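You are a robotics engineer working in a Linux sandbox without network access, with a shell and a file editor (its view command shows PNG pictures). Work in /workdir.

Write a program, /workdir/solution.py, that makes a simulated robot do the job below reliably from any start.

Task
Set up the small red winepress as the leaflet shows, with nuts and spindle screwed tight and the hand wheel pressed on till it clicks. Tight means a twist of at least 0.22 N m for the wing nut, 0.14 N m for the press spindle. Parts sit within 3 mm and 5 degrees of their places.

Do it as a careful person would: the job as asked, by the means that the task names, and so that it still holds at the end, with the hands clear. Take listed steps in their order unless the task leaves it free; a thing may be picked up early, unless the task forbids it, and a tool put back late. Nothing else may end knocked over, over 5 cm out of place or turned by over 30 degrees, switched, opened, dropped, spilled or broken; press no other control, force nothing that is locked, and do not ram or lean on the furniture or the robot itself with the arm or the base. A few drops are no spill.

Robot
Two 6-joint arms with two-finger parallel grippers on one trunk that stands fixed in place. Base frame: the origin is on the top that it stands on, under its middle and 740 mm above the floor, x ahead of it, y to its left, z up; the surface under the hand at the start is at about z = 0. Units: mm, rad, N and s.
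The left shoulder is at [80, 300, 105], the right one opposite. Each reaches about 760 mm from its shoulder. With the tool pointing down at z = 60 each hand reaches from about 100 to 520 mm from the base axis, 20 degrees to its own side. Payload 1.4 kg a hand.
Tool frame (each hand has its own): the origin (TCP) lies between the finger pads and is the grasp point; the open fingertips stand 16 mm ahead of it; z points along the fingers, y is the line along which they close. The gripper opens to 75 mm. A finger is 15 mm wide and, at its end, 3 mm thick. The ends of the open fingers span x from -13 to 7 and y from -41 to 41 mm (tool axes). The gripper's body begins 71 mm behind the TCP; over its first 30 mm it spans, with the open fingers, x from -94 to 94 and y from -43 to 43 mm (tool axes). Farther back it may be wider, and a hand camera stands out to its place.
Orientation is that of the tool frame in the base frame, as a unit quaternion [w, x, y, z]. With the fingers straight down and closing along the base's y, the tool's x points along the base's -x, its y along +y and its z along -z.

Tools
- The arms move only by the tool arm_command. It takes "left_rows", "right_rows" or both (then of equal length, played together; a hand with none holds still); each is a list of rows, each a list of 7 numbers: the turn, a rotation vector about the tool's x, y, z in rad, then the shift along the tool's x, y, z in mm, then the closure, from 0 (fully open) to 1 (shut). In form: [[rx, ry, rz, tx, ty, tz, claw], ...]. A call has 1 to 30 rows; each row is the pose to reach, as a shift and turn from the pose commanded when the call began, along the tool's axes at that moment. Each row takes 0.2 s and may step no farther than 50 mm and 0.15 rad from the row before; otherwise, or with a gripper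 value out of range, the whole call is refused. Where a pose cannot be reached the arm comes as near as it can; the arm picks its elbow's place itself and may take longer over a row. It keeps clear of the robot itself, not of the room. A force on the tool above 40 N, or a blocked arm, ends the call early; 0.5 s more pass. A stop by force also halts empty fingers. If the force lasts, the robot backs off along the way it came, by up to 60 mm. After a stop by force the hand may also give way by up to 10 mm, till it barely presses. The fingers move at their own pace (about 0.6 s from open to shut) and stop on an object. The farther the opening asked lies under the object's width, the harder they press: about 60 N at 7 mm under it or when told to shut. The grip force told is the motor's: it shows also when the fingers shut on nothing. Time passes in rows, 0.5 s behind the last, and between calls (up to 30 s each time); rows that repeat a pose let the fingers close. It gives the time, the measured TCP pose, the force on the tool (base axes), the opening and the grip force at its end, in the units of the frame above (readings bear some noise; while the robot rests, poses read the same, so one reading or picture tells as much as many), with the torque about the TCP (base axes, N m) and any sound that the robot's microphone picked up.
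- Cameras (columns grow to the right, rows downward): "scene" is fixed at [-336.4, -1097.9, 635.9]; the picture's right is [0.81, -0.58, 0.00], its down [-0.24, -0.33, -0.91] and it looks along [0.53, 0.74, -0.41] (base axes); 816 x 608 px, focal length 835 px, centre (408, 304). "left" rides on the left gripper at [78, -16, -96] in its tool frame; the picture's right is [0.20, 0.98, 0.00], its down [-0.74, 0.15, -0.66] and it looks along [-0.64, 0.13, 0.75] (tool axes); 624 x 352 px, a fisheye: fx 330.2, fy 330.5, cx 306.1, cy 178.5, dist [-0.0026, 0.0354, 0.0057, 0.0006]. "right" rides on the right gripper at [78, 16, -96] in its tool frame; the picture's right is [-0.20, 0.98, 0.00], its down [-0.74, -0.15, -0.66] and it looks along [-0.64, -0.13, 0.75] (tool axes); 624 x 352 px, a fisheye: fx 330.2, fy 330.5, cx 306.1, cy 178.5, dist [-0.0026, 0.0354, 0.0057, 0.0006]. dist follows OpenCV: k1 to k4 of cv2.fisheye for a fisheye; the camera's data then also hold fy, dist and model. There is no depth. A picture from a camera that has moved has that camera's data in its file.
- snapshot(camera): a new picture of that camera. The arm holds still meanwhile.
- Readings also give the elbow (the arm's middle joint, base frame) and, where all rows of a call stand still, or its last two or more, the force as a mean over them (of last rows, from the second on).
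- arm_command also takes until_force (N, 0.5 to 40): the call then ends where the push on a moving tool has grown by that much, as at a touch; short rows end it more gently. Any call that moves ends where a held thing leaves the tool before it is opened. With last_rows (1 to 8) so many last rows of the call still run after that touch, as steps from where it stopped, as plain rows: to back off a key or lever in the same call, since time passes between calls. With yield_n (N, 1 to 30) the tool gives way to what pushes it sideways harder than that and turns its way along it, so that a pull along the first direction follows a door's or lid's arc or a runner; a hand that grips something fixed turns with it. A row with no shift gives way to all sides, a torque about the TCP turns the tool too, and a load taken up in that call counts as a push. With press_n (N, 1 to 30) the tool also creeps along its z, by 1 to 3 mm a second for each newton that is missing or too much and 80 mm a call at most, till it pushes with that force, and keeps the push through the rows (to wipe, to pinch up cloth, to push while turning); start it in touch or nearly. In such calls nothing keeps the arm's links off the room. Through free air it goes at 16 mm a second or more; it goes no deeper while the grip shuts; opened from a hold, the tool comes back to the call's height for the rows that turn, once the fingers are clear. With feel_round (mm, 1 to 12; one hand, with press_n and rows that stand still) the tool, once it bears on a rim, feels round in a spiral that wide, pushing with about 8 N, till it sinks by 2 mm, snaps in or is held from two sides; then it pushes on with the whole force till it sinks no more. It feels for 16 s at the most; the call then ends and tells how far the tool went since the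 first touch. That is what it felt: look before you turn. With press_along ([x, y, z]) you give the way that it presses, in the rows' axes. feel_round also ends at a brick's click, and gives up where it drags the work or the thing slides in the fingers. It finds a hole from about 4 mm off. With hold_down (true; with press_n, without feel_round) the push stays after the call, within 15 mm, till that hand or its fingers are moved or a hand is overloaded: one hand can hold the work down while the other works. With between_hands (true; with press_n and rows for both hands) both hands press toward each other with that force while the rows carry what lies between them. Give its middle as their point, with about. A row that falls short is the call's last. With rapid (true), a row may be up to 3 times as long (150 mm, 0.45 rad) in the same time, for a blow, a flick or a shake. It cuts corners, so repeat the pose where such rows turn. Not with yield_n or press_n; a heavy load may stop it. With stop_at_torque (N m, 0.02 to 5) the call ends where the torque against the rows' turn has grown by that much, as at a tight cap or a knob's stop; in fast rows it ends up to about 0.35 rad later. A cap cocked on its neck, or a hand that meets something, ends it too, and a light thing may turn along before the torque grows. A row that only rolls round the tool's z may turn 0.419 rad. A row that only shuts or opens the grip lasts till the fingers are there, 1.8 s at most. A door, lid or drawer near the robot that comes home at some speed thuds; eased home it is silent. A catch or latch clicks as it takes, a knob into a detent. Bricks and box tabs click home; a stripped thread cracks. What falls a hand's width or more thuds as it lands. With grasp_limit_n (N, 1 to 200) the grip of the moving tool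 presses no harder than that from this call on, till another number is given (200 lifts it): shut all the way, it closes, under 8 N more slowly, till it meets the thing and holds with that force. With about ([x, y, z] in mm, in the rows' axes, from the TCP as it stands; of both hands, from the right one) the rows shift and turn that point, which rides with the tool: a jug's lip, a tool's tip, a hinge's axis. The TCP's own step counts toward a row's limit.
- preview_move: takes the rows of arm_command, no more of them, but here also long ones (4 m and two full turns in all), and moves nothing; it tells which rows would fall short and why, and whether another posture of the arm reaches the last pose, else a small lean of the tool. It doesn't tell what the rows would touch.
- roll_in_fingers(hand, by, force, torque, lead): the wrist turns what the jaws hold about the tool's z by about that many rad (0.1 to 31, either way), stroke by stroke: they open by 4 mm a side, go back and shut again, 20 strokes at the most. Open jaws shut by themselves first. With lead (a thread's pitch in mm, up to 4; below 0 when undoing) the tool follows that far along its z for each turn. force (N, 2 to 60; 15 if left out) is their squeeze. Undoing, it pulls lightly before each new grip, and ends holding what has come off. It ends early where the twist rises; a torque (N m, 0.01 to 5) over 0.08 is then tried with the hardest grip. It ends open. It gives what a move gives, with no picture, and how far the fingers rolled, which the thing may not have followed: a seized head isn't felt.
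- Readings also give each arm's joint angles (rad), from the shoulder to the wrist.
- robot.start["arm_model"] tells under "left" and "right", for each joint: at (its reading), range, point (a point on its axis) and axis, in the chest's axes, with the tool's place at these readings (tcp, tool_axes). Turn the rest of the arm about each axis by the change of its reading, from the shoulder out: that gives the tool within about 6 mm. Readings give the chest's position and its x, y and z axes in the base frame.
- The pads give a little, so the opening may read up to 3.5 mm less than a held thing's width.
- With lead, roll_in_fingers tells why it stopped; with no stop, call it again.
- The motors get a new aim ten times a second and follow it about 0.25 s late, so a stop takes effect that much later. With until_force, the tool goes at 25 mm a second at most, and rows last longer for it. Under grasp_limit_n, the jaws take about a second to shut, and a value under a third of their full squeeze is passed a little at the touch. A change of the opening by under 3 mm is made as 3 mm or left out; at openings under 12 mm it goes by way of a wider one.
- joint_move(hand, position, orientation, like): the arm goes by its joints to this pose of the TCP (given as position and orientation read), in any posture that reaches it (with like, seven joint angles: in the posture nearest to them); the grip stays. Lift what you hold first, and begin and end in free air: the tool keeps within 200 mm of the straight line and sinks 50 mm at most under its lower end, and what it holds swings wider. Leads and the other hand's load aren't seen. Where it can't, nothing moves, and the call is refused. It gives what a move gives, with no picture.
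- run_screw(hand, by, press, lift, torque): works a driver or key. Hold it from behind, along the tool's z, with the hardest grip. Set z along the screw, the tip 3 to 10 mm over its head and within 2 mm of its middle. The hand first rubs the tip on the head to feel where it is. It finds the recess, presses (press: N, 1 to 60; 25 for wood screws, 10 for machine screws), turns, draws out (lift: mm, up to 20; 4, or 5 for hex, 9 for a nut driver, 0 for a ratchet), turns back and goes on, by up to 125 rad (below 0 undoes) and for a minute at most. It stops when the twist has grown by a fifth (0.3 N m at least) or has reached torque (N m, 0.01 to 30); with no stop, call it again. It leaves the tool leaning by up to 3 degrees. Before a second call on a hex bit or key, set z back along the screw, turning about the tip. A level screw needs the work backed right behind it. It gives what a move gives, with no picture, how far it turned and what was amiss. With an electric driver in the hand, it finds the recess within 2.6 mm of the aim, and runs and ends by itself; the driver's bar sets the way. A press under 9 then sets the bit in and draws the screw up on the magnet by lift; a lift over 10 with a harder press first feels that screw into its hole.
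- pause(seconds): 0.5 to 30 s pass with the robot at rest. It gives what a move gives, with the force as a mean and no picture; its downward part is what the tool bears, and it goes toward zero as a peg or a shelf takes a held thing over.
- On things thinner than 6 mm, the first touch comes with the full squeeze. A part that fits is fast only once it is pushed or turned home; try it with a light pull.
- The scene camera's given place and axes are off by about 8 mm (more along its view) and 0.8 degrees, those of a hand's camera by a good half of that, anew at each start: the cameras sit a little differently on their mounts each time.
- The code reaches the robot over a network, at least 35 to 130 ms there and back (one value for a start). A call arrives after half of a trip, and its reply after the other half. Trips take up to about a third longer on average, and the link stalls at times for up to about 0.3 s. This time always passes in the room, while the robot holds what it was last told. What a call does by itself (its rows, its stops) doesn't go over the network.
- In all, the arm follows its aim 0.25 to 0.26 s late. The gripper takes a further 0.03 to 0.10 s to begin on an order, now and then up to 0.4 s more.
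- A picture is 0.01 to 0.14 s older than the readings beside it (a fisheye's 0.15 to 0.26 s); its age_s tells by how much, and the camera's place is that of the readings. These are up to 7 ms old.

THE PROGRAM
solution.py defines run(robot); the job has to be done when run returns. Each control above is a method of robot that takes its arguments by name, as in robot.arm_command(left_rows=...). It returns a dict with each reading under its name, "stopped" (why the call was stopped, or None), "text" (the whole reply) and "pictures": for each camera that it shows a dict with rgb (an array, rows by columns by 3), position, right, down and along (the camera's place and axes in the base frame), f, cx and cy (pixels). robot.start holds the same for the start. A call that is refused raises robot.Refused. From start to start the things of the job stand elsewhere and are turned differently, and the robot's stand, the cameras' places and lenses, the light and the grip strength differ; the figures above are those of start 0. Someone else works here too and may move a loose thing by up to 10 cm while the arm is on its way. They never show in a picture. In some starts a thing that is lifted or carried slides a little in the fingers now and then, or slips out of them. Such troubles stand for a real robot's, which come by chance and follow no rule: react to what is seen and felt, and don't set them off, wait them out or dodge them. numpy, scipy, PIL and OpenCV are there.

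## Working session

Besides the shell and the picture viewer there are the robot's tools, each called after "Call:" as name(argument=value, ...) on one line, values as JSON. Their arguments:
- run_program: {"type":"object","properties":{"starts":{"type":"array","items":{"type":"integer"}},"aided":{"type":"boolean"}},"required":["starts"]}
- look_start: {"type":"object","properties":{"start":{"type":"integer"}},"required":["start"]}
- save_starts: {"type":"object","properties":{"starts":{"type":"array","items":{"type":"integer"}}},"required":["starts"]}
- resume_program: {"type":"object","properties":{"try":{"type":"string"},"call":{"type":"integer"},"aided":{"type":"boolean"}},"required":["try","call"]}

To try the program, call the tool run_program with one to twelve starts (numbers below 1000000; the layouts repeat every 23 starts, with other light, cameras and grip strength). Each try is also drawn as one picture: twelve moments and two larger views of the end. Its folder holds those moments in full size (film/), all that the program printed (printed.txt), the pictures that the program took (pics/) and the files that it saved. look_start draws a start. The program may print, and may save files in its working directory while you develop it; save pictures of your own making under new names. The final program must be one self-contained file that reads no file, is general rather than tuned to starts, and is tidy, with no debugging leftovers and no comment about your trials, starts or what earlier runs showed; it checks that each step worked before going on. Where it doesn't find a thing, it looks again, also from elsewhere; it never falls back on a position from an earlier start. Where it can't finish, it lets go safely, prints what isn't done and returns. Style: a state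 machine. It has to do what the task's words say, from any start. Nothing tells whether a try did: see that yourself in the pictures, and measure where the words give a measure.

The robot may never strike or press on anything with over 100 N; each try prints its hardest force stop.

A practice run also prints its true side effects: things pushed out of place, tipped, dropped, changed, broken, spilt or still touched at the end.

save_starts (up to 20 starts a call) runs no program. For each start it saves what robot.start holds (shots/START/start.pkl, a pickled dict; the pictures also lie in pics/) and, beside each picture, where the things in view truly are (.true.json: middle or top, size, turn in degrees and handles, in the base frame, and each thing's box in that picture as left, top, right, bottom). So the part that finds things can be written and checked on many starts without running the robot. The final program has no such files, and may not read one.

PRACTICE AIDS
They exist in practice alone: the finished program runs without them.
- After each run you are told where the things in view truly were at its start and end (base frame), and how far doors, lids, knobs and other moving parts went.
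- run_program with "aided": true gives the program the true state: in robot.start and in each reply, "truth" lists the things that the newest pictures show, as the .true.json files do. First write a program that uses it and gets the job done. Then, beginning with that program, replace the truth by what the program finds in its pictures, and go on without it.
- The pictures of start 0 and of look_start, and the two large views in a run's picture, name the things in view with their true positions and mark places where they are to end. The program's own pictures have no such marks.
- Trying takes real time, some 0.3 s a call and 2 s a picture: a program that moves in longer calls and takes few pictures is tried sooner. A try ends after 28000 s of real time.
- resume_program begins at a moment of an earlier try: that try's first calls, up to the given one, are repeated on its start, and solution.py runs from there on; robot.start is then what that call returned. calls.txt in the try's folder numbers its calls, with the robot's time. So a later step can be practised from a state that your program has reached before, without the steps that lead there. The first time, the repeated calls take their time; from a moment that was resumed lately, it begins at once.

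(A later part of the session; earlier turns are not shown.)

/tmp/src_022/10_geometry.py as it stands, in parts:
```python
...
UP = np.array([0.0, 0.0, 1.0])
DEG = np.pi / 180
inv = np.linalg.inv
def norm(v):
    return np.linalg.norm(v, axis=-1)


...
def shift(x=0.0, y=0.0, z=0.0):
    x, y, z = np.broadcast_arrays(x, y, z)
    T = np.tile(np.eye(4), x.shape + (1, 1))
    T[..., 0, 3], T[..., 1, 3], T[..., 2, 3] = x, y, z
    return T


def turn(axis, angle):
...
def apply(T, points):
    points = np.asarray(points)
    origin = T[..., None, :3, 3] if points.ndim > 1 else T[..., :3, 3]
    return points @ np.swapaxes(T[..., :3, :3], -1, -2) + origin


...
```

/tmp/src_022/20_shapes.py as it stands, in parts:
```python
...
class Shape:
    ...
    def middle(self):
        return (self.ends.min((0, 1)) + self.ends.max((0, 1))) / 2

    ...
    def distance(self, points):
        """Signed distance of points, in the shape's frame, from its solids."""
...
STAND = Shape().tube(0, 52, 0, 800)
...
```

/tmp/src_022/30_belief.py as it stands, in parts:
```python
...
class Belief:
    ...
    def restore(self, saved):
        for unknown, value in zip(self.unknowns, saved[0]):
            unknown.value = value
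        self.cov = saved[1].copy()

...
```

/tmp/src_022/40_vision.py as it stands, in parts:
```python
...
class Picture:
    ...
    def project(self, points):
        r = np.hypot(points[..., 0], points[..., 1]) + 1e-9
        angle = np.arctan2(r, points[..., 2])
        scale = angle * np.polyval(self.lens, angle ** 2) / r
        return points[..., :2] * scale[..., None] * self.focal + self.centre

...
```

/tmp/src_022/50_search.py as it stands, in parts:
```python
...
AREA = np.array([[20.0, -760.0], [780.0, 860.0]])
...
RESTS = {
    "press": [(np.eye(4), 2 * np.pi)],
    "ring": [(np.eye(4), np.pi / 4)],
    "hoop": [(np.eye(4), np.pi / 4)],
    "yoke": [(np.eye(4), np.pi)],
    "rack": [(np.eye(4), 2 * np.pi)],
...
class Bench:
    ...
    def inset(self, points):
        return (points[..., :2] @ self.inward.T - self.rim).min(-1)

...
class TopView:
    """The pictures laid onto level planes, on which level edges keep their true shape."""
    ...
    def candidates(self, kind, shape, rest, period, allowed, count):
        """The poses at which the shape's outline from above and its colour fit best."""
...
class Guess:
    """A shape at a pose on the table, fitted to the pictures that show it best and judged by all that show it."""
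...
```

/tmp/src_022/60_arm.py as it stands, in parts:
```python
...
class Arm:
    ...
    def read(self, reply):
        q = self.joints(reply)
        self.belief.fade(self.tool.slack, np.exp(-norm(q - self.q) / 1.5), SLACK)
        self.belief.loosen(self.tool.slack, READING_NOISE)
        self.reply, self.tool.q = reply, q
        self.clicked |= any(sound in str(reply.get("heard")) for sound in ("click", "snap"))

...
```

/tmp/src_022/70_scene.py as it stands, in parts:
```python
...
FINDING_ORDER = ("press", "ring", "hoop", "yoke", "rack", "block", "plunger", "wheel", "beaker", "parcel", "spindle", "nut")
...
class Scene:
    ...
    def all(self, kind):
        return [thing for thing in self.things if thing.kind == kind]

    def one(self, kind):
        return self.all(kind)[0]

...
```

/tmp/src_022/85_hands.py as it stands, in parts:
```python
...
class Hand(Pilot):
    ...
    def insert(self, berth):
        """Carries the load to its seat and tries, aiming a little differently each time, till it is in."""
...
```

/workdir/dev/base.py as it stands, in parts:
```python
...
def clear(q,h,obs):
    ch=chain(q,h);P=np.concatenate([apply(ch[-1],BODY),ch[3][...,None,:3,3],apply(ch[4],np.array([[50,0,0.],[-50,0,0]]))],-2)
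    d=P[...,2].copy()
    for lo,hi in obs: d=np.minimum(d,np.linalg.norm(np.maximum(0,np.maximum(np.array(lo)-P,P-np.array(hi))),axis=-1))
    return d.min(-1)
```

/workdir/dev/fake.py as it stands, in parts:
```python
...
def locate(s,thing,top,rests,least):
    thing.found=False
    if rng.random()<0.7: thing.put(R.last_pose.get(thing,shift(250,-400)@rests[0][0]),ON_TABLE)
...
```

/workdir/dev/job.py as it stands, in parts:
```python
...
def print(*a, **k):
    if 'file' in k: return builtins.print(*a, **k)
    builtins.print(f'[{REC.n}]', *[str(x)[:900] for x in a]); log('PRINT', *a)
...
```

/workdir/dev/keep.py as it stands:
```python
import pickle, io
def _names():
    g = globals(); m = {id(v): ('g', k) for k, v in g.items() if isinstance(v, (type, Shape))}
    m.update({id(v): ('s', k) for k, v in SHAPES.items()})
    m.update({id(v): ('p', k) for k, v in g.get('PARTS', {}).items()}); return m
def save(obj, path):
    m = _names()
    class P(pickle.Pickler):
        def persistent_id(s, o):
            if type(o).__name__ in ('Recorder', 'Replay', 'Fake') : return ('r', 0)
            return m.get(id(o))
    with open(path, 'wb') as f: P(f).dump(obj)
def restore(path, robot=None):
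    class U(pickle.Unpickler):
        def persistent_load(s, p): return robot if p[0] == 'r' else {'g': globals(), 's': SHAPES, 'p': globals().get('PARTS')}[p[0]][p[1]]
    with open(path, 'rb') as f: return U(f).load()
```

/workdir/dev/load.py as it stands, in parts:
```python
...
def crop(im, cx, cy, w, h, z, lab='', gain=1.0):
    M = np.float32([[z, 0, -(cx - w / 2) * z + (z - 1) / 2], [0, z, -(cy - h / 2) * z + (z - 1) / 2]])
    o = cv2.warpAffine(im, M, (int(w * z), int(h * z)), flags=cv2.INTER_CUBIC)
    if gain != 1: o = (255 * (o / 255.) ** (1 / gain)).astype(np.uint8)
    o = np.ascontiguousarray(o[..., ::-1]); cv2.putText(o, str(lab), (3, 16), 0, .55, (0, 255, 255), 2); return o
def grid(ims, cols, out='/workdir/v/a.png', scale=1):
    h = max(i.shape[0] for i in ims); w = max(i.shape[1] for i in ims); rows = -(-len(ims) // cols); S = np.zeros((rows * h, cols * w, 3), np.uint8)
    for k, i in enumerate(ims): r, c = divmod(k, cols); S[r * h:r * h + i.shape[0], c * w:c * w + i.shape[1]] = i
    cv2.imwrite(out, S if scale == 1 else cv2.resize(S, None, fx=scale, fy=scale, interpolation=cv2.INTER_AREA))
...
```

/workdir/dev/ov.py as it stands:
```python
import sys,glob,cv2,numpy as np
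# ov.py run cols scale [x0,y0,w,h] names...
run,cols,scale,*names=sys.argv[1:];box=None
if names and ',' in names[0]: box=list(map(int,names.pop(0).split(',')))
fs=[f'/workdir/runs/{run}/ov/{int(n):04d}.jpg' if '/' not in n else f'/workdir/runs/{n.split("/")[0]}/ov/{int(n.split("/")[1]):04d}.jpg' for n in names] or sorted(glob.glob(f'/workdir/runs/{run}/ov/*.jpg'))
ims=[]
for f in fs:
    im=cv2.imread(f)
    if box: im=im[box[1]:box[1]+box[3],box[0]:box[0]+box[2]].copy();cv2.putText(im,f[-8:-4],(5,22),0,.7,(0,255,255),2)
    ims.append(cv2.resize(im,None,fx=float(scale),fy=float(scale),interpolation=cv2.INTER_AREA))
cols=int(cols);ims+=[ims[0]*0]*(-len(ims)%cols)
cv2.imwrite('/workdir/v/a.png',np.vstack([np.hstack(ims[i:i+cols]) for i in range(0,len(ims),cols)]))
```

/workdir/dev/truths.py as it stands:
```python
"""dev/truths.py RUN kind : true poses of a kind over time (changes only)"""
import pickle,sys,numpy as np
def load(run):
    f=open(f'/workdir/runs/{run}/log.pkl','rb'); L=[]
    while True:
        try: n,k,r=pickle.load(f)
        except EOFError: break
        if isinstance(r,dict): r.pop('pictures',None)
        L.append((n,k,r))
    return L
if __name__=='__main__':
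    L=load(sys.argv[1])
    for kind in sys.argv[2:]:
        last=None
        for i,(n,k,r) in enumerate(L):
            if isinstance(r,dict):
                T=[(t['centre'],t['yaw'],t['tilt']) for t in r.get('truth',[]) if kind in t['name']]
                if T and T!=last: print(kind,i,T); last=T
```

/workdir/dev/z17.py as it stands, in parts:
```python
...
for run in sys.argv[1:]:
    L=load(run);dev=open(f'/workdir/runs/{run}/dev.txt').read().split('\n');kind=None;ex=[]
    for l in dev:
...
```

```bash
cd /workdir; export OMP_NUM_THREADS=1 OPENBLAS_NUM_THREADS=1; cat > dev/t27.py <<'EOF'
# the candidates of the small things in dumped surveys
exec(open('/workdir/dev/load.py').read())
G=[];_g=Guess.__init__
def g(s,*a,**k): _g(s,*a,**k);G.append(s)
Guess.__init__=g
for run in sys.argv[1:]:
    sc,pics,truth=restore(f'/workdir/v/sv/{run}.pkl');top=TopView(pics,AREA);out=run+':'
    for kind in FINDING_ORDER:
      for th in sc.all(kind):
        G.clear();sc.locate(th,top,RESTS[kind][:1],0.15)
        if kind in('spindle','nut','wheel','block'):
            ok=sorted([s for s in G if sc.distance(apply(s.pose,s.shape.skin),0,[th]).min()>-5],key=lambda s:-s.merit); L=[]
            for s in ok:
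                if all(norm(s.middle-o.middle)>25 for o in L): L.append(s)
            out+=f' | {kind[:2]}'+''.join(f" {s.middle[0]:.0f},{s.middle[1]:.0f}:{s.merit:.2f}"+(f"/{s.support:.2f}" if kind=='spindle' else '') for s in L[:2+(kind=='spindle')])
    print(out,flush=True)
EOF
R=($(ls v/sv | sed 's/.pkl//')); (timeout 570 python3 dev/t27.py ${R[@]:0:15} > /tmp/a.txt) & (timeout 570 python3 dev/t27.py ${R[@]:15} > /tmp/b.txt); wait; cat /tmp/a.txt /tmp/b.txt | cut -c5-
```

```text
start0: | bl 386,-413:0.60 367,-359:0.25 | wh 487,-376:0.55 504,-67:0.07 | sp 281,-375:0.42/0.42 674,-203:0.10/0.15 674,39:0.08/0.10 | nu 569,-466:0.37 468,-280:0.34 | nu 468,-280:0.34 567,-479:0.09
start1: | bl 375,-68:0.59 359,-13:0.22 | wh 471,364:0.54 638,365:-0.02 | sp 450,56:0.39/0.42 638,194:0.11/0.14 704,242:0.11/0.14 | nu 269,42:0.42 579,-39:0.36 | nu 579,-39:0.36 271,55:0.12
start13: | bl 390,-58:0.62 370,-113:0.29 | wh 556,-114:0.52 747,235:-0.01 | sp 389,-101:0.34/0.37 650,223:0.13/0.16 701,249:0.13/0.16 | nu 150,-95:0.36 487,-157:0.36 | nu 487,-157:0.36
start21: | bl 384,-462:0.61 179,365:0.23 | wh 481,-406:0.48 504,-214:0.10 | sp 567,-432:0.37/0.38 675,26:0.07/0.11 | nu 201,-461:0.51 461,-562:0.41 | nu 461,-562:0.41 195,-451:0.15
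start3: | bl 324,-415:0.59 305,-468:0.20 | wh 420,-136:0.53 187,-439:0.21 | sp 427,-248:0.36/0.43 602,-212:0.11/0.12 602,-1:0.08/0.10 | nu 470,-427:0.43 545,-395:0.34 | nu 545,-395:0.34 462,-416:0.11
start5: | bl 394,-467:0.62 373,-521:0.18 | wh 492,-384:0.59 185,-388:0.22 | sp 511,-229:0.32/0.33 703,-260:0.09/0.10 700,-229:0.08/0.10 | nu 464,-522:0.34 646,-475:0.30 | nu 646,-475:0.30 471,-507:0.15
start7: | bl 401,-413:0.63 381,-467:0.19 | wh 575,-505:0.58 517,-240:0.10 | sp 371,-304:0.39/0.42 693,-148:0.07/0.12 706,-204:0.07/0.11 | nu 606,-383:0.30 508,-98:0.30 | nu 508,-98:0.30 95,-413:0.06
start9: | bl 345,-407:0.60 258,413:0.22 | wh 435,-73:0.52 411,-297:0.13 | sp 434,-411:0.39/0.39 632,2:0.11/0.12 624,-25:0.09/0.11 | nu 398,-491:0.41 441,-230:0.32 | nu 441,-230:0.32 291,443:0.04
start11: | bl 378,-470:0.58 360,-416:0.24 | wh 409,-361:0.57 262,-408:0.23 | sp 455,-457:0.40/0.41 90,242:0.25/0.27 91,362:0.24/0.25 | nu 568,-449:0.37 503,-159:0.23 | nu 503,-159:0.23 556,-453:0.09
start14: | bl 390,-57:0.70 371,-3:0.28 | wh 315,38:0.65 647,380:-0.02 | sp 493,47:0.40/0.45 662,179:0.12/0.15 722,256:0.12/0.14 | nu 601,-61:0.37 666,-32:0.27 | nu 666,-32:0.27 591,-71:0.04
start6: | bl 389,-465:0.54 240,-529:0.18 | wh 588,-447:0.58 489,-237:0.09 | sp 300,-389:0.45/0.47 679,-355:0.07/0.13 699,-273:0.07/0.08 | nu 119,-404:0.37 251,-539:0.35 | nu 251,-539:0.35 129,-399:0.11
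start10: | bl 402,-413:0.66 383,-467:0.25 | wh 256,-476:0.62 194,-380:0.19 | sp 581,-280:0.32/0.38 701,-141:0.12/0.12 748,-167:0.08/0.12 | nu 489,-420:0.37 482,-115:0.29 | nu 482,-115:0.29 475,-420:0.09
start12: | bl 401,-404:0.67 381,-458:0.20 | wh 489,-105:0.56 282,-348:0.21 | sp 498,-272:0.44/0.44 681,-29:0.10/0.13 | nu 491,-368:0.42 548,-392:0.37 | nu 548,-392:0.37 494,-392:0.16
start15: | bl 390,-66:0.61 373,-11:0.23 | wh 432,49:0.57 643,368:-0.03 | sp 638,-29:0.28/0.28 685,276:0.12/0.14 648,154:0.11/0.14 | nu 284,14:0.40 472,131:0.35 | nu 472,131:0.35 290,24:0.06
start16: | bl 339,-410:0.71 321,-357:0.27 | wh 395,-302:0.63 327,-492:0.17 | sp 479,-383:0.57/0.58 618,40:0.08/0.11 | nu 435,-493:0.49 421,-208:0.40 | nu 421,-208:0.40 422,-500:0.08
start17: | bl 384,-419:0.66 364,-473:0.23 | wh 431,-304:0.56 298,-580:0.22 | sp 337,-308:0.43/0.44 | nu 451,-384:0.43 486,-136:0.27 | nu 486,-136:0.27 470,-363:0.11
start2: | bl 424,-56:0.52 74,424:0.16 | wh 378,55:0.48 508,298:0.10 | sp 418,-103:0.32/0.32 93,372:0.15/0.17 652,199:0.10/0.11 | nu 483,-183:0.38 262,28:0.37 | nu 262,28:0.37 209,729:0.10
start4: | bl 337,-422:0.68 320,-368:0.23 | wh 416,-332:0.57 343,-571:0.02 | sp 253,-470:0.44/0.46 99,236:0.22/0.23 96,374:0.12/0.14 | nu 447,-228:0.34 433,-165:0.28 | nu 433,-165:0.28 444,-240:0.10
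start5: | bl 394,-466:0.61 193,-335:0.20 | wh 492,-383:0.58 186,-387:0.22 | sp 512,-228:0.32/0.33 701,-259:0.10/0.11 699,-222:0.10/0.13 | nu 464,-521:0.35 646,-474:0.30 | nu 646,-474:0.30 449,-516:0.06
start8: | bl 390,-415:0.60 318,-290:0.17 | wh 283,-467:0.63 642,26:-0.03 | sp 464,-305:0.33/0.36 698,-179:0.07/0.11 694,-318:0.07/0.15 | nu 234,-351:0.45 315,-288:0.39 | nu 315,-288:0.39 228,-341:0.17
start10: | bl 402,-413:0.69 382,-467:0.27 | wh 255,-476:0.60 193,-380:0.20 | sp 580,-281:0.30/0.35 699,-143:0.12/0.13 709,-167:0.08/0.11 | nu 488,-420:0.36 482,-115:0.21 | nu 482,-115:0.21 474,-397:0.11
start11: | bl 379,-470:0.59 360,-415:0.25 | wh 411,-360:0.61 262,-408:0.20 | sp 456,-457:0.43/0.43 89,239:0.24/0.26 90,363:0.23/0.24 | nu 569,-448:0.38 504,-158:0.26 | nu 504,-158:0.26 558,-448:0.12
start14: | bl 391,-59:0.71 371,-40:0.27 | wh 316,37:0.67 647,380:-0.02 | sp 494,45:0.40/0.46 719,255:0.11/0.13 690,388:0.10/0.12 | nu 601,-63:0.33 666,-34:0.25 | nu 666,-34:0.25 223,141:0.06
start18: | bl 397,-413:0.63 377,-467:0.24 | wh 497,-313:0.59 210,-306:0.13 | sp 92,361:0.23/0.24 656,-172:0.13/0.15 702,-312:0.10/0.14 | nu 315,-281:0.41 494,-130:0.35 | nu 494,-130:0.35 310,-555:0.08
start19: | bl 417,-456:0.62 199,368:0.25 | wh 624,-450:0.48 192,-403:0.18 | sp 512,-366:0.31/0.36 109,-378:0.19/0.21 725,-293:0.10/0.12 | nu 277,-467:0.42 301,-392:0.42 | nu 301,-392:0.42 249,-467:0.11
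start20: | bl 324,-411:0.50 378,-410:0.21 | wh 376,-289:0.46 696,-260:-0.02 | sp 275,-481:0.29/0.30 609,-109:0.12/0.12 623,-211:0.05/0.09 | nu 426,-36:0.38 386,-497:0.38 | nu 386,-497:0.38 426,-23:0.10
start22: | bl 395,-412:0.59 320,415:0.18 | wh 468,-299:0.56 311,-574:0.27 | sp 478,-366:0.24/0.25 703,24:0.04/0.08 | nu 189,-267:0.35 470,-224:0.32 | nu 470,-224:0.32 306,-549:0.01
start5: | bl 394,-466:0.63 193,-333:0.20 | wh 492,-384:0.57 186,-387:0.20 | sp 511,-229:0.30/0.32 701,-258:0.09/0.10 699,-221:0.08/0.11 | nu 464,-522:0.35 647,-475:0.33 | nu 647,-475:0.33 450,-518:0.07
start6: | bl 390,-464:0.54 241,-529:0.21 | wh 589,-445:0.57 489,-237:0.10 | sp 301,-389:0.44/0.46 699,-200:0.07/0.11 679,-353:0.07/0.12 | nu 119,-405:0.38 252,-539:0.33 | nu 252,-539:0.33 130,-400:0.10
```

```bash
cd /workdir; export OMP_NUM_THREADS=1 OPENBLAS_NUM_THREADS=1; cat > /tmp/t.py <<'EOF'
exec(open('/workdir/dev/load.py').read())
sc,pics,truth=restore(f'/workdir/v/sv/022_start18.pkl');top=TopView(pics,AREA)
for kind in FINDING_ORDER[:-2]: sc.locate(sc.one(kind),top,RESTS[kind][:1],0.15)
th=sc.one('spindle'); rest=RESTS['spindle'][0][0]; mid=apply(rest,th.shape.middle); best=[]
for yaw in np.arange(0,360,15):
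    g=Guess('spindle',th.shape,shift(499,-221)@turn(2,yaw*DEG)@shift(*-mid*[1,1,0])@rest,pics); best.append((g.merit,yaw,g))
best.sort(key=lambda b:-b[0]); print([(round(b[0],2),b[1],b[2].middle.round()) for b in best[:3]]); g=best[0][2]
grid_=top.grid+4*UP; allowed=(sc.bench.inset(grid_)>-30)&(np.minimum(sc.distance(grid_,10),STAND.distance(grid_))>3)
print([apply(p,th.shape.middle).round()[:2] for p in top.candidates('spindle',th.shape,*RESTS['spindle'][0],allowed,30)])
ims=[]
for p in pics:
    uv=p.project(apply(inv(p.eye.pose),g.middle[None]))[0]
    if 0<uv[0]<624 and 0<uv[1]<352: ims.append(crop(p.rgb,uv[0],uv[1],100,80,2.5))
grid(ims,5)
EOF
python3 /tmp/t.py
```

```text
[(np.float64(0.36), np.int64(135), array([ 500., -221.,   11.])), (np.float64(0.36), np.int64(120), array([ 500., -221.,   11.])), (np.float64(0.35), np.int64(105), array([ 500., -220.,   11.]))]
[array([ 719., -315.]), array([ 91., 375.]), array([ 695., -297.]), array([ 93., 359.]), array([ 655., -169.]), array([ 703., -313.]), array([ 709., -297.]), array([609.,  27.]), array([ 655., -141.]), array([ 749., -321.]), array([605.,  69.]), array([ 729., -299.]), array([ 671., -299.]), array([725., -87.]), array([609.,  53.]), array([ 713., -193.]), array([ 501., -219.]), array([  93., -379.]), array([ 743., -185.]), array([ 735., -199.]), array([481., 135.]), array([ 93., 225.]), array([ 745., -115.]), array([ 673., -185.]), array([ 657., -155.]), array([645.,  75.]), array([ 659., -117.]), array([ 633., -299.]), array([ 705., -257.]), array([ 691., -275.])]
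```

View /workdir/v/a.png

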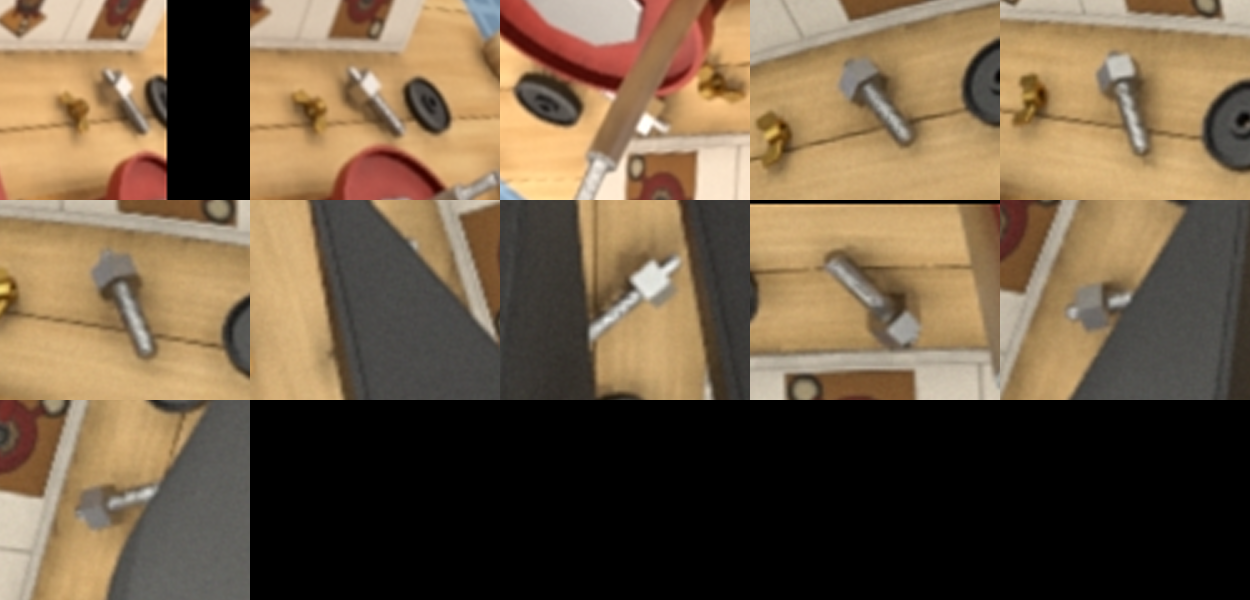

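```bash
cd /workdir; sed -n '/^\[91[0-9]\]/,$p' runs/022_start10/dev.txt | grep -v -E "PRINT STOPPED|   reply" | cut -c1-175 | head -70
```

```text
[910]  examine spindle sup 1.04 moved (-0.0 -0.0 -0.3 | -0.0 0.1 -3.0) tool (0.2 -0.3 -0.5 | 0.1 0.1 -0.1)
[910] ADVANCE spindle t 2097 real 3336 cpu 223
[910] CHOOSE spindle t 2097 real 3336 cpu 223
[910]  plan wheel right cost 2.2 w 58 pitch 30 spot False seat (0.0 0.0 64.2 | 0.0 0.0 0.0)
[910] FETCH wheel t 2097 real 3336 cpu 223
[914]  examine wheel sup 1.07 moved (0.1 -0.0 0.0 | 0.0 0.0 -0.5) tool (1.5 0.6 -0.1 | -0.2 0.2 -0.1)
[916]  examine wheel sup 1.05 moved (0.0 -0.0 0.0 | 0.0 0.0 -0.3) tool (0.1 0.2 0.1 | -0.0 -0.0 0.0)
[921]  examine wheel sup 0.97 moved (-0.1 1.1 -0.1 | 0.2 0.3 0.1) tool (0.0 0.0 -0.0 | -0.0 0.0 -0.0)
[921]   took True right open 56.1 w 58 pitch 30 grip 51.9
[921] INSERT wheel t 2116 real 3354 cpu 224
[922] PRINT INSERT: the right arm stopped short: stopped in row 6 (right hand): the held thing left the tool; the commanded pose is now the measured one
[922] RECOVER wheel t 2119 real 3357 cpu 225
[924]   let go
[925] SEARCH wheel t 2123 real 3360 cpu 225
[934]  locate wheel True [ 316.   -456.17    7.  ] z axis [0. 0. 1.] None
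[934] CHOOSE wheel t 2143 real 3377 cpu 225
[934]  plan wheel right cost 2.5 w 58 pitch 35 spot False seat (0.0 0.0 64.2 | 0.0 0.0 0.0)
[934] FETCH wheel t 2143 real 3377 cpu 225
[937]  examine wheel sup 1.11 moved (0.7 -0.4 0.0 | -0.0 0.0 -0.4) tool (-0.0 0.7 0.6 | -0.2 -0.0 -0.0)
[939]  examine wheel sup 1.07 moved (-0.0 -0.0 0.0 | -0.0 0.0 0.2) tool (-0.5 -0.4 0.0 | 0.1 -0.1 -0.2)
[944]  examine wheel sup 0.92 moved (0.0 -0.4 0.5 | 0.1 -0.0 -0.0) tool (0.7 -0.4 -0.0 | 0.1 0.1 0.1)
[944]   took True right open 55.9 w 58 pitch 35 grip 51.7
[944] INSERT wheel t 2160 real 3395 cpu 227
[945] PRINT INSERT: the right arm stopped short: stopped in row 6 (right hand): the held thing left the tool; the commanded pose is now the measured one
[945] RECOVER wheel t 2163 real 3398 cpu 227
[946] SET_DOWN wheel t 2164 real 3399 cpu 227
[947] PRINT SET_DOWN: the wheel has slipped out of the fingers
[947] RECOVER wheel t 2168 real 3402 cpu 227
[949]   let go
[950] SEARCH wheel t 2172 real 3405 cpu 227
[960]  locate wheel False [ 497.36 -351.05   29.08] z axis [-0.01 -0.    1.  ] None
[1017]  locate wheel False [ 497.36 -351.05   29.08] z axis [-0.01 -0.    1.  ] None
[1017] CHOOSE wheel t 2299 real 3514 cpu 231
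[1017] SEARCH wheel t 2299 real 3514 cpu 231
[1025]  locate wheel False [ 497.36 -351.05   29.08] z axis [-0.01 -0.    1.  ] None
[1082]  locate wheel False [ 497.36 -351.05   29.08] z axis [-0.01 -0.    1.  ] None
[1082] FINISH wheel t 2421 real 3615 cpu 234
[1082] PRINT left ['wheel']
[1082] PRINT calls 1082 t 2421 real 3615 cpu 234
```

```bash
cd /workdir; sed -n '/^\[88[0-9]\]/,/^\[940\]/p' runs/022_start22/dev.txt | grep -v -E "PRINT STOPPED|   reply" | cut -c1-175 | head -70
```

```text
[881]   stroke 23 grip 1 at 91 open 2.7 twist 0.00 ([353.0, -20.0, 191.0], -106.0, 0)
[882]    turn rows 19 got 91 twist 0.06 open 2.7 z 181.1 F [-0.5 -1.2 -0.1] drift [-0.35  0.98 -0.49]
[887]   stroke 24 grip 0 at 90 open 37.0 twist 0.02 ([353.0, -20.0, 191.0], 163.0, 0)
[888] TIGHTEN nut t 2098 real 3206 cpu 227
[889]    turn rows 2 got 54 twist 0.23 open 37.0 z 180.9 F [ 0.4 -2.3  0.9] drift [-0.93  1.46 -0.2 ]
[890]    turn rows 2 got 58 twist 0.17 open 37.0 z 180.9 F [ 0.5 -0.4  0.8] drift [-0.91  1.13  0.17]
[891]    turn rows 2 got 62 twist 0.22 open 37.0 z 180.8 F [ 1.  -1.3 -0.7] drift [-0.76  1.07 -0.25]
[892]    turn rows 2 got 65 twist 0.27 open 37.0 z 180.8 F [ 2.1 -0.5  0.1] drift [-0.77  1.47 -0.45]
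[893]    turn rows 2 got 69 twist 0.22 open 37.0 z 180.8 F [ 1.7 -0.8 -0.7] drift [-1.09  1.08  0.36]
[894]    turn rows 2 got 73 twist 0.31 open 36.8 z 180.8 F [ 2.1 -0.7 -0.3] drift [-2.09  1.3   0.08]
[895]    turn rows 2 got 78 twist 0.15 open 36.8 z 180.8 F [ 0.2 -1.5 -0.6] drift [-2.81  1.37 -0.38]
[896]    turn rows 2 got 82 twist 0.06 open 36.5 z 180.8 F [ 0.6 -1.3  0.3] drift [-2.66  1.53 -0.01]
[897] PRINT TIGHTEN: the right arm stopped short: stopped in row 3 (right hand): the held thing left the tool; the commanded pose is now the measured one
[897] RECOVER nut t 2110 real 3235 cpu 227
[900] CHECK nut t 2113 real 3238 cpu 228
[901]  examine nut sup 0.45 moved (-0.0 0.2 0.1 | 0.0 -0.3 -0.7) tool (0.1 -0.0 0.4 | 0.0 0.0 0.0)
[903]  examine nut sup 0.45 moved (-0.3 -0.3 0.4 | 0.1 0.1 -0.5) tool (-1.3 0.3 0.4 | -0.1 -0.2 -0.1)
[905]  examine nut sup 0.43 moved (0.0 0.0 0.0 | -0.0 0.0 0.0) tool (0.0 0.2 -0.0 | -0.1 0.0 -0.0)
[905]   sits (0.3 -0.1 0.7 | 0.2 0.2 -43.2) ([353.0, -20.0, 191.0], 168.0, 0)
[905] SEARCH nut t 2125 real 3253 cpu 233
[912]  locate nut False [356.38 -21.05 192.15] z axis [ 0. -0.  1.] ([353.0, -20.0, 191.0], 168.0, 0)
[912] CHECK nut t 2140 real 3266 cpu 234
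[913]  examine nut sup 0.58 moved (0.5 0.4 -0.3 | 0.1 0.3 -0.1) tool (0.4 -0.1 -0.0 | 0.0 0.0 -0.2)
[913]   sits (0.0 0.0 0.4 | -0.0 -0.0 -43.3) ([353.0, -20.0, 191.0], 168.0, 0)
[916]  examine nut sup 0.42 moved (0.0 0.0 0.0 | -0.0 -0.0 -0.0) tool (-0.2 -0.1 0.1 | -0.0 -0.1 0.2)
[919] PRINT GRIP_THREAD: the fingers closed to 0 mm on the nut
[919] RECOVER nut t 2156 real 3280 cpu 237
[921] CHECK nut t 2159 real 3283 cpu 237
[922]  examine nut sup 0.45 moved (0.0 0.0 0.0 | -0.0 -0.0 -0.0) tool (-0.2 -0.1 -0.4 | 0.1 -0.1 -0.0)
[924]  examine nut sup 0.53 moved (0.0 -0.4 -0.4 | 0.0 0.1 2.2) tool (-0.8 -0.3 0.3 | 0.0 -0.2 0.1)
[924]   sits (0.0 -0.0 -0.1 | -0.0 -0.0 -41.1) ([353.0, -20.0, 191.0], 168.0, 0)
[927]  examine nut sup 0.42 moved (-0.0 0.0 0.0 | -0.0 -0.0 0.0) tool (-0.0 0.3 0.0 | -0.0 0.0 0.0)
[930] PRINT GRIP_THREAD: the fingers closed to 0 mm on the nut
[930] RECOVER nut t 2182 real 3304 cpu 241
[932] CHECK nut t 2186 real 3306 cpu 241
[933]  examine nut sup 0.50 moved (0.2 -0.5 0.1 | -0.1 -0.5 -2.4) tool (-0.4 0.1 -0.5 | 0.0 -0.1 -0.0)
[933]   sits (-0.0 -0.0 0.1 | -0.0 0.0 -43.5) ([353.0, -20.0, 191.0], 168.0, 0)
[936]  examine nut sup 0.53 moved (0.2 -0.3 0.4 | 0.0 -0.0 11.4) tool (0.3 0.2 0.1 | -0.0 0.1 0.0)
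[939] PRINT GRIP_THREAD: the fingers closed to 0 mm on the nut
[939] RECOVER nut t 2197 real 3317 cpu 244
[941] CHECK nut t 2200 real 3319 cpu 244
[942]  examine nut sup 0.45 moved (-0.0 0.0 0.0 | 0.0 0.0 -0.0) tool (-0.5 0.0 -0.4 | 0.0 -0.1 -0.1)
[944]  examine nut sup 0.49 moved (0.1 0.6 0.1 | 0.3 0.0 0.2) tool (-0.1 0.3 0.3 | -0.0 -0.1 0.2)
[946]  examine nut sup 0.44 moved (0.1 0.0 -0.0 | -0.0 0.0 -0.0) tool (-0.3 -0.0 0.3 | -0.0 -0.0 -0.1)
[946]   sits (-0.3 0.3 0.5 | -0.1 0.3 -31.9) ([353.0, -20.0, 191.0], 168.0, 0)
[946] SEARCH nut t 2213 real 3335 cpu 248
[953]  locate nut False [355.89 -20.59 191.95] z axis [ 0.01 -0.    1.  ] ([353.0, -20.0, 191.0], 168.0, 0)
[953] CHECK nut t 2228 real 3348 cpu 249
[954]  examine nut sup 0.48 moved (-0.0 -0.0 -0.2 | 0.3 0.2 0.1) tool (0.3 0.0 -0.0 | -0.0 0.0 -0.1)
[954]   sits (0.0 -0.0 0.3 | 0.0 0.0 -31.8) ([353.0, -20.0, 191.0], 168.0, 0)
[957]  examine nut sup 0.41 moved (0.0 0.0 0.0 | -0.0 0.0 -0.0) tool (0.0 0.2 0.6 | -0.1 -0.0 0.1)
[960] PRINT GRIP_THREAD: the fingers closed to 0 mm on the nut
[960] RECOVER nut t 2244 real 3364 cpu 253
[962] CHECK nut t 2247 real 3367 cpu 253
[963]  examine nut sup 0.47 moved (0.1 -0.3 0.0 | -0.0 -0.1 0.9) tool (-0.2 -0.0 -0.3 | 0.0 -0.1 -0.0)
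[963]   sits (0.0 0.0 0.4 | -0.0 -0.0 -30.9) ([353.0, -20.0, 191.0], 168.0, 0)
[966]  examine nut sup 0.50 moved (0.0 -0.1 0.3 | -0.0 0.1 11.1) tool (0.5 0.0 0.4 | -0.1 0.0 0.1)
[969] PRINT GRIP_THREAD: the fingers closed to 0 mm on the nut
[969] RECOVER nut t 2258 real 3379 cpu 255
[971] CHECK nut t 2261 real 3381 cpu 255
[972]  examine nut sup 0.50 moved (-0.1 -0.1 -0.0 | -0.2 0.2 0.9) tool (-0.3 0.2 -0.2 | -0.0 -0.1 -0.0)
[972]   sits (-0.0 -0.0 0.7 | -0.0 -0.0 -18.9) ([353.0, -20.0, 191.0], 167.0, 0)
[975]  examine nut sup 0.33 moved (-0.0 0.0 0.0 | 0.0 -0.0 -0.0) tool (0.1 0.1 0.2 | -0.0 0.0 -0.0)
[978] PRINT GRIP_THREAD: the fingers closed to 0 mm on the nut
[978] FINISH nut t 2272 real 3394 cpu 257
[981] PRINT left ['nut', 'spindle', 'wheel']
[981] PRINT calls 981 t 2281 real 3403 cpu 258
```

```bash
cd /workdir; export OMP_NUM_THREADS=1; cat > /tmp/t.py <<'EOF'
import sys; sys.path.insert(0,'/workdir/dev')
from truths import *
L=load('022_start22')
for i in range(880,903):
    n,k,r=L[i]
    print(i,n,r.get('right_opening'),r.get('right_ft_torque'),[(t['yaw'],t['centre']) for t in r.get('truth',[]) if 'nut' in t['name'] and t['centre'][1]>-100], r.get('heard',''))
L=load('022_start10')
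for i in (921,922,923,934,944,945,946,947,949,960,1017):
    n,k,r=L[i]
    print(i,n,r.get('right_opening'),r.get('right_position'),[(t['centre'],t['tilt']) for t in r.get('truth',[]) if 'wheel' in t['name']], r.get('heard',''))
EOF
python3 /tmp/t.py; python3 dev/ov.py 022_start22 3 0.8 400,100,520,420 886 901 903
```

```text
880 arm_command 56.1 [0.03, -0.01, 0.02] [(-106.0, [353.0, -20.0, 191.0])] 
881 arm_command 2.7 [0.02, 0.0, 0.0] [(-106.0, [353.0, -20.0, 191.0])] 
882 arm_command 2.7 [0.09, -0.1, 0.06] [(163.0, [353.0, -20.0, 191.0])] 
883 arm_command 2.7 [0.04, -0.03, 0.02] [(163.0, [353.0, -20.0, 191.0])] 
884 arm_command 56.5 [-0.03, -0.02, 0.01] [(163.0, [353.0, -20.0, 191.0])] 
885 arm_command 56.5 [0.03, -0.01, -0.01] [(163.0, [353.0, -20.0, 191.0])] 
886 arm_command 56.5 [0.03, -0.01, -0.01] [(163.0, [353.0, -20.0, 191.0])] 
887 arm_command 37.0 [-0.02, -0.01, 0.02] [(163.0, [353.0, -20.0, 191.0])] 
888 arm_command 37.0 [0.27, 0.1, -0.04] [(112.0, [353.0, -20.0, 191.0])] 
889 arm_command 37.0 [0.31, 0.04, 0.23] [(110.0, [353.0, -20.0, 191.0])] 
890 arm_command 37.0 [0.07, -0.04, 0.17] [(106.0, [353.0, -20.0, 191.0])] 
891 arm_command 37.0 [0.09, 0.05, 0.22] [(102.0, [353.0, -20.0, 191.0])] 
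892 arm_command 37.0 [-0.16, 0.15, 0.27] [(99.0, [353.0, -20.0, 191.0])] 
893 arm_command 37.0 [-0.19, 0.08, 0.22] [(97.0, [353.0, -20.0, 191.0])] 
894 arm_command 36.8 [-0.09, 0.05, 0.31] [(96.0, [353.0, -20.0, 191.0])] 
895 arm_command 36.8 [-0.03, 0.07, 0.15] [(96.0, [353.0, -20.0, 191.0])] 
896 arm_command 36.5 [-0.02, 0.02, 0.06] [(96.0, [353.0, -20.0, 191.0])] 
897 arm_command 2.9 [0.1, -0.08, 0.02] [(168.0, [353.0, -20.0, 191.0])] 
898 arm_command 18.1 [-0.01, -0.01, -0.03] [(168.0, [353.0, -20.0, 191.0])] 
899 arm_command 18.1 [-0.01, 0.01, 0.03] [(168.0, [353.0, -20.0, 191.0])] 
900 joint_move 18.1 [0.03, -0.02, -0.01] [(168.0, [353.0, -20.0, 191.0])] 
901 snapshot None None [(168.0, [353.0, -20.0, 191.0])] 
902 arm_command 18.1 [-0.02, 0.0, 0.0] [(168.0, [353.0, -20.0, 191.0])] 
921 snapshot None None [] 
922 arm_command 0.0 [348.7, -427.0, 125.4] [] 
923 arm_command 0.0 [348.7, -427.3, 125.6] [] 
934 snapshot None None [] 
944 snapshot None None [] 
945 arm_command 46.0 [388.5, -377.3, 133.5] [] 
946 joint_move 0.0 [388.6, -377.3, 133.7] [] 
947 arm_command 0.0 [490.6, -347.2, 34.9] [] 
949 arm_command 9.9 [490.1, -347.8, 34.9] [] 
960 snapshot None None [] 
1017 arm_command 15.4 [229.5, -415.9, 287.5] [] [ WARN:0@0.011] global loadsave.cpp:275 findDecoder imread_('/workdir/runs/022_start22/ov/0886.jpg'): can't open/read file: check file path/integrity
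Traceback (most recent call last):
  File "/workdir/dev/ov.py", line 9, in <module>
    if box: im=im[box[1]:box[1]+box[3],box[0]:box[0]+box[2]].copy();cv2.putText(im,f[-8:-4],(5,22),0,.7,(0,255,255),2)
               ~~^^^^^^^^^^^^^^^^^^^^^^^^^^^^^^^^^^^^^^^^^^^
TypeError: 'NoneType' object is not subscriptable
```

View /workdir/runs/022_start10/film.png

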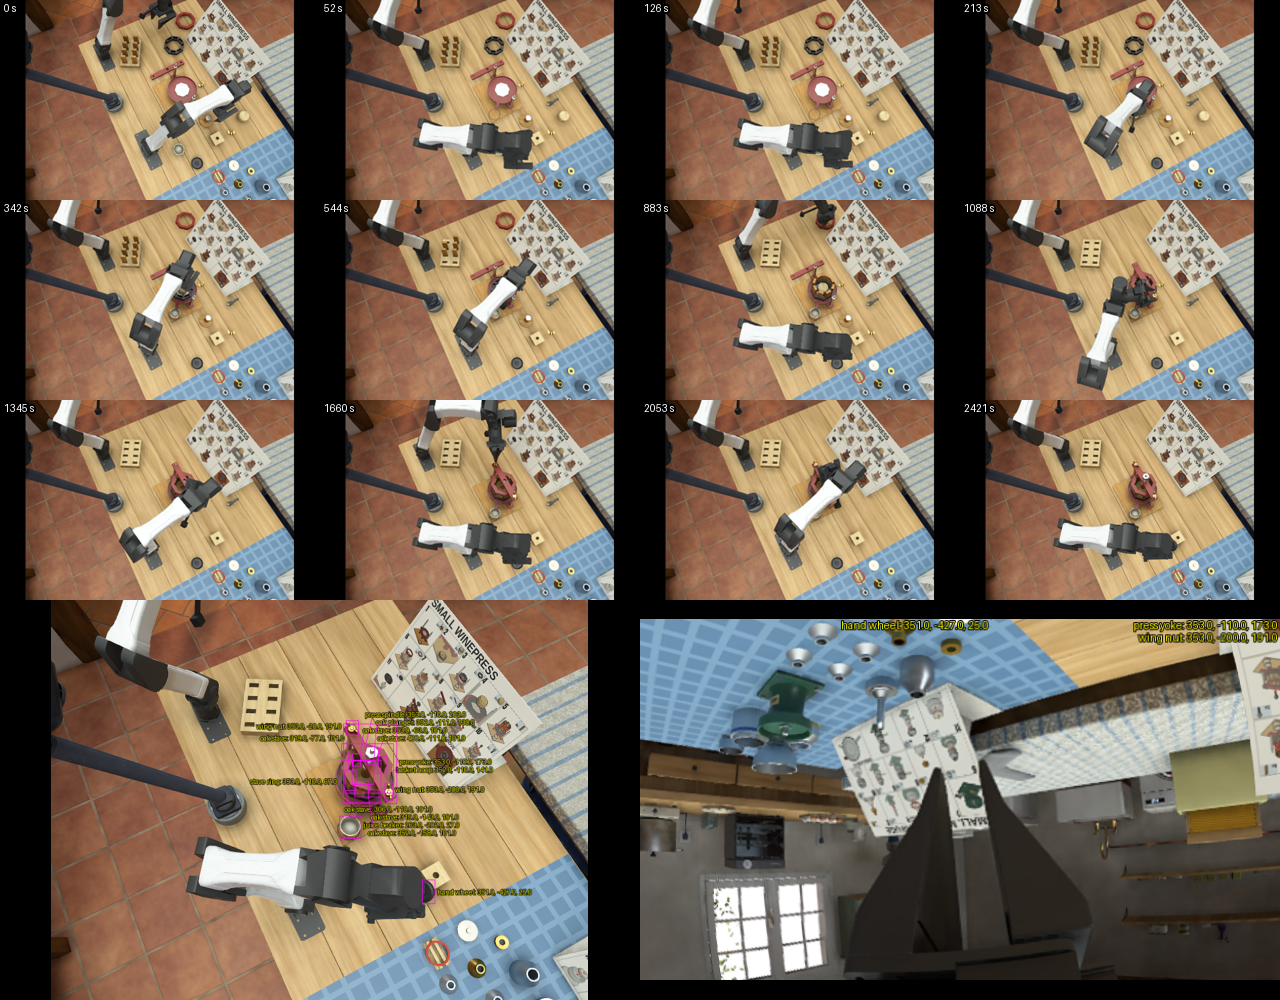

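```bash
cd /workdir; export OMP_NUM_THREADS=1; cat > dev/z19.py <<'EOF'
# tighten sequences: hand angle / true nut angle / twist / opening
import sys,re; sys.path.insert(0,'/workdir/dev')
from truths import *
for run in sys.argv[1:]:
    try: dev=open(f'/workdir/runs/{run}/dev.txt').read().split('\n')
    except: continue
    if not any('TIGHTEN nut' in l for l in dev): continue
    L=load(run); on=False; out=''
    for l in dev:
        if ' stroke ' in l: grip=l.split()[4]; pos=re.findall(r'\[([-\d.]+), ([-\d.]+), ',l); pos=np.array(pos[0],float) if pos else None
        if 'TIGHTEN nut' in l and 'PRINT' not in l: on=True; out+=f'\n{run[:3]}/{run[9:]} g{grip}:'; y0=None; h0=None
        elif on and 'turn rows' in l:
            i=int(l[1:l.index(']')]); w=l.split(); T=[t for t in L[i][2].get('truth',[]) if 'nut' in t['name'] and pos is not None and np.hypot(*(np.array(t['centre'][:2])-pos))<10]
            y=T[0]['yaw'] if T else np.nan; y0=y if y0 is None else y0; h0=float(w[5]) if h0 is None else h0
            out+=f" {float(w[5])-h0:.0f}/{(y0-y+90)%180-90:.0f}:{w[7][1:]}"
        elif on and 'examine nut' in l or 'stroke' in l or 'ADVANCE' in l:
            if on and 'examine nut' in l:
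                i=int(l[1:l.index(']')])-1; T=[t for t in L[i][2].get('truth',[]) if 'nut' in t['name'] and pos is not None and np.hypot(*(np.array(t['centre'][:2])-pos))<10]
                if T and y0 is not None: out+=f" end {(y0-T[0]['yaw']+90)%180-90:.0f}"
            on=False
    print(out,end='')
EOF
python3 dev/z19.py $(ls runs | grep -E "^02[12]")
```

```text
021/10 g0: 0/0:.17 4/3:.19 7/7:.18 11/11:.26 15/14:.33 19/18:.38 end 18
021/10 g1: 0/0:.28 4/3:.32 8/6:.37 end 6
021/12 g0: 0/0:.16 4/4:.15 end 4
021/12 g1: 0/0:.22 4/3:.36 7/6:.44 end 6
021/12 g1: 0/0:.31 4/3:.38 end 3
021/15 g0: 0/0:.20 3/3:.28 6/6:.32 11/7:.39 end 7
021/15 g0: 0/0:.13 4/4:.23 8/7:.25 11/10:.26 15/14:.33 19/15:.44 end 15
021/16 g0: 0/0:.14 4/3:.20 8/7:.36 11/10:.22 15/13:.31 19/14:.41 end 14
021/16 g0: 0/0:.07 3/3:.25 8/7:.17 11/11:.17 15/14:.25 19/15:.26 24/16:.20 28/16:.17 33/16:.01 37/16:0.04 end 16
021/16 g1: 0/0:.42 3/0:.42 end 1
021/17 g0: 0/0:.28 4/3:.20 7/7:.25 11/9:.24 15/11:.40 19/12:.29 24/13:.26 28/13:.08 33/13:0.05 38/12:0.18 end 12
021/17 g1: 0/0:.36 4/0:.34 end 0
021/17 g0: 0/0:.08 4/3:.23 8/6:.13 11/8:.22 16/9:.25 20/9:.13 25/9:.07 29/9:0.01 34/9:0.24 end 8
021/17 g1: 0/0:.41 4/1:.39 end 1
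021/2 g1: 0/0:.18 3/4:.25 7/7:.34 11/10:.40 end 10
021/2 g0: 0/0:.08 4/4:.18 7/7:.20 11/11:.16 15/15:.45 19/17:.22 22/20:.34 27/21:.37 end 21
021/4 g0: 0/0:.22 3/4:.21 7/7:.31 10/10:.39 end 10
021/4 g1: 0/0:.25 4/3:.29 8/6:.38 end 7
021/8 g0: 0/0:.23 4/4:.38 8/8:.36 12/11:.37 end 11
021/8 g0: 0/0:.17 3/3:.23 8/7:.30 11/11:.29 15/14:.44 end 14
022/10 g0: 0/0:.15 3/3:.21 7/7:.23 11/10:.26 15/13:.47 end 13
022/10 g1: 0/0:.27 4/3:.37 end 3
022/11 g0: 0/0:.24 4/3:.25 8/7:.16 end 7
022/11 g1: 0/0:.37 4/3:.45 end 3
022/11 g0: 0/0:.20 end 0
022/11 g1: 0/0:.28 4/2:.35 8/5:.46 end 5
022/14 g1: 0/0:.21 4/3:.28 7/6:.32 12/9:.41 end 9
022/14 g0: 0/0:.19 4/4:.36 8/7:.39 end 7
022/18 g0: 0/0:.03 4/4:.21 8/7:.21 12/10:.21 15/12:.30 19/14:.37 end 14
022/18 g1: 0/0:.17 3/3:.26 7/6:.30 11/9:.35 14/12:.42 end 12
022/19 g0: 0/0:.13 3/3:.15 7/7:.19 11/10:.27 15/14:.31 19/16:.31 23/17:.29 27/18:.30 32/18:.23 36/18:.12 41/18:0.10 46/18:0.31 end 17
022/19 g1: 0/0:.43 5/0:.39 end 1
022/19 g0: 0/0:.13 4/4:.14 7/7:.27 11/11:.31 15/14:.37 end 14
022/20 g1: 0/0:.24 4/3:.31 8/5:.36 end 6
022/20 g0: 0/0:.30 2/2:.41 end 2
022/20 g1: 0/0:.28 4/3:.36 7/6:.40 end 6
022/22 g0: 0/0:.18 3/3:.21 7/7:.38 11/10:.27 14/12:.41 end 12
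022/22 g0: 0/0:.23 4/4:.17 8/8:.22 11/11:.27 15/13:.22 19/14:.31 24/14:.15 28/14:.06 end -58
022/6 g0: 0/0:.25 4/4:.37 7/7:.33 11/10:.34 14/12:.34 18/15:.43 end 15
```

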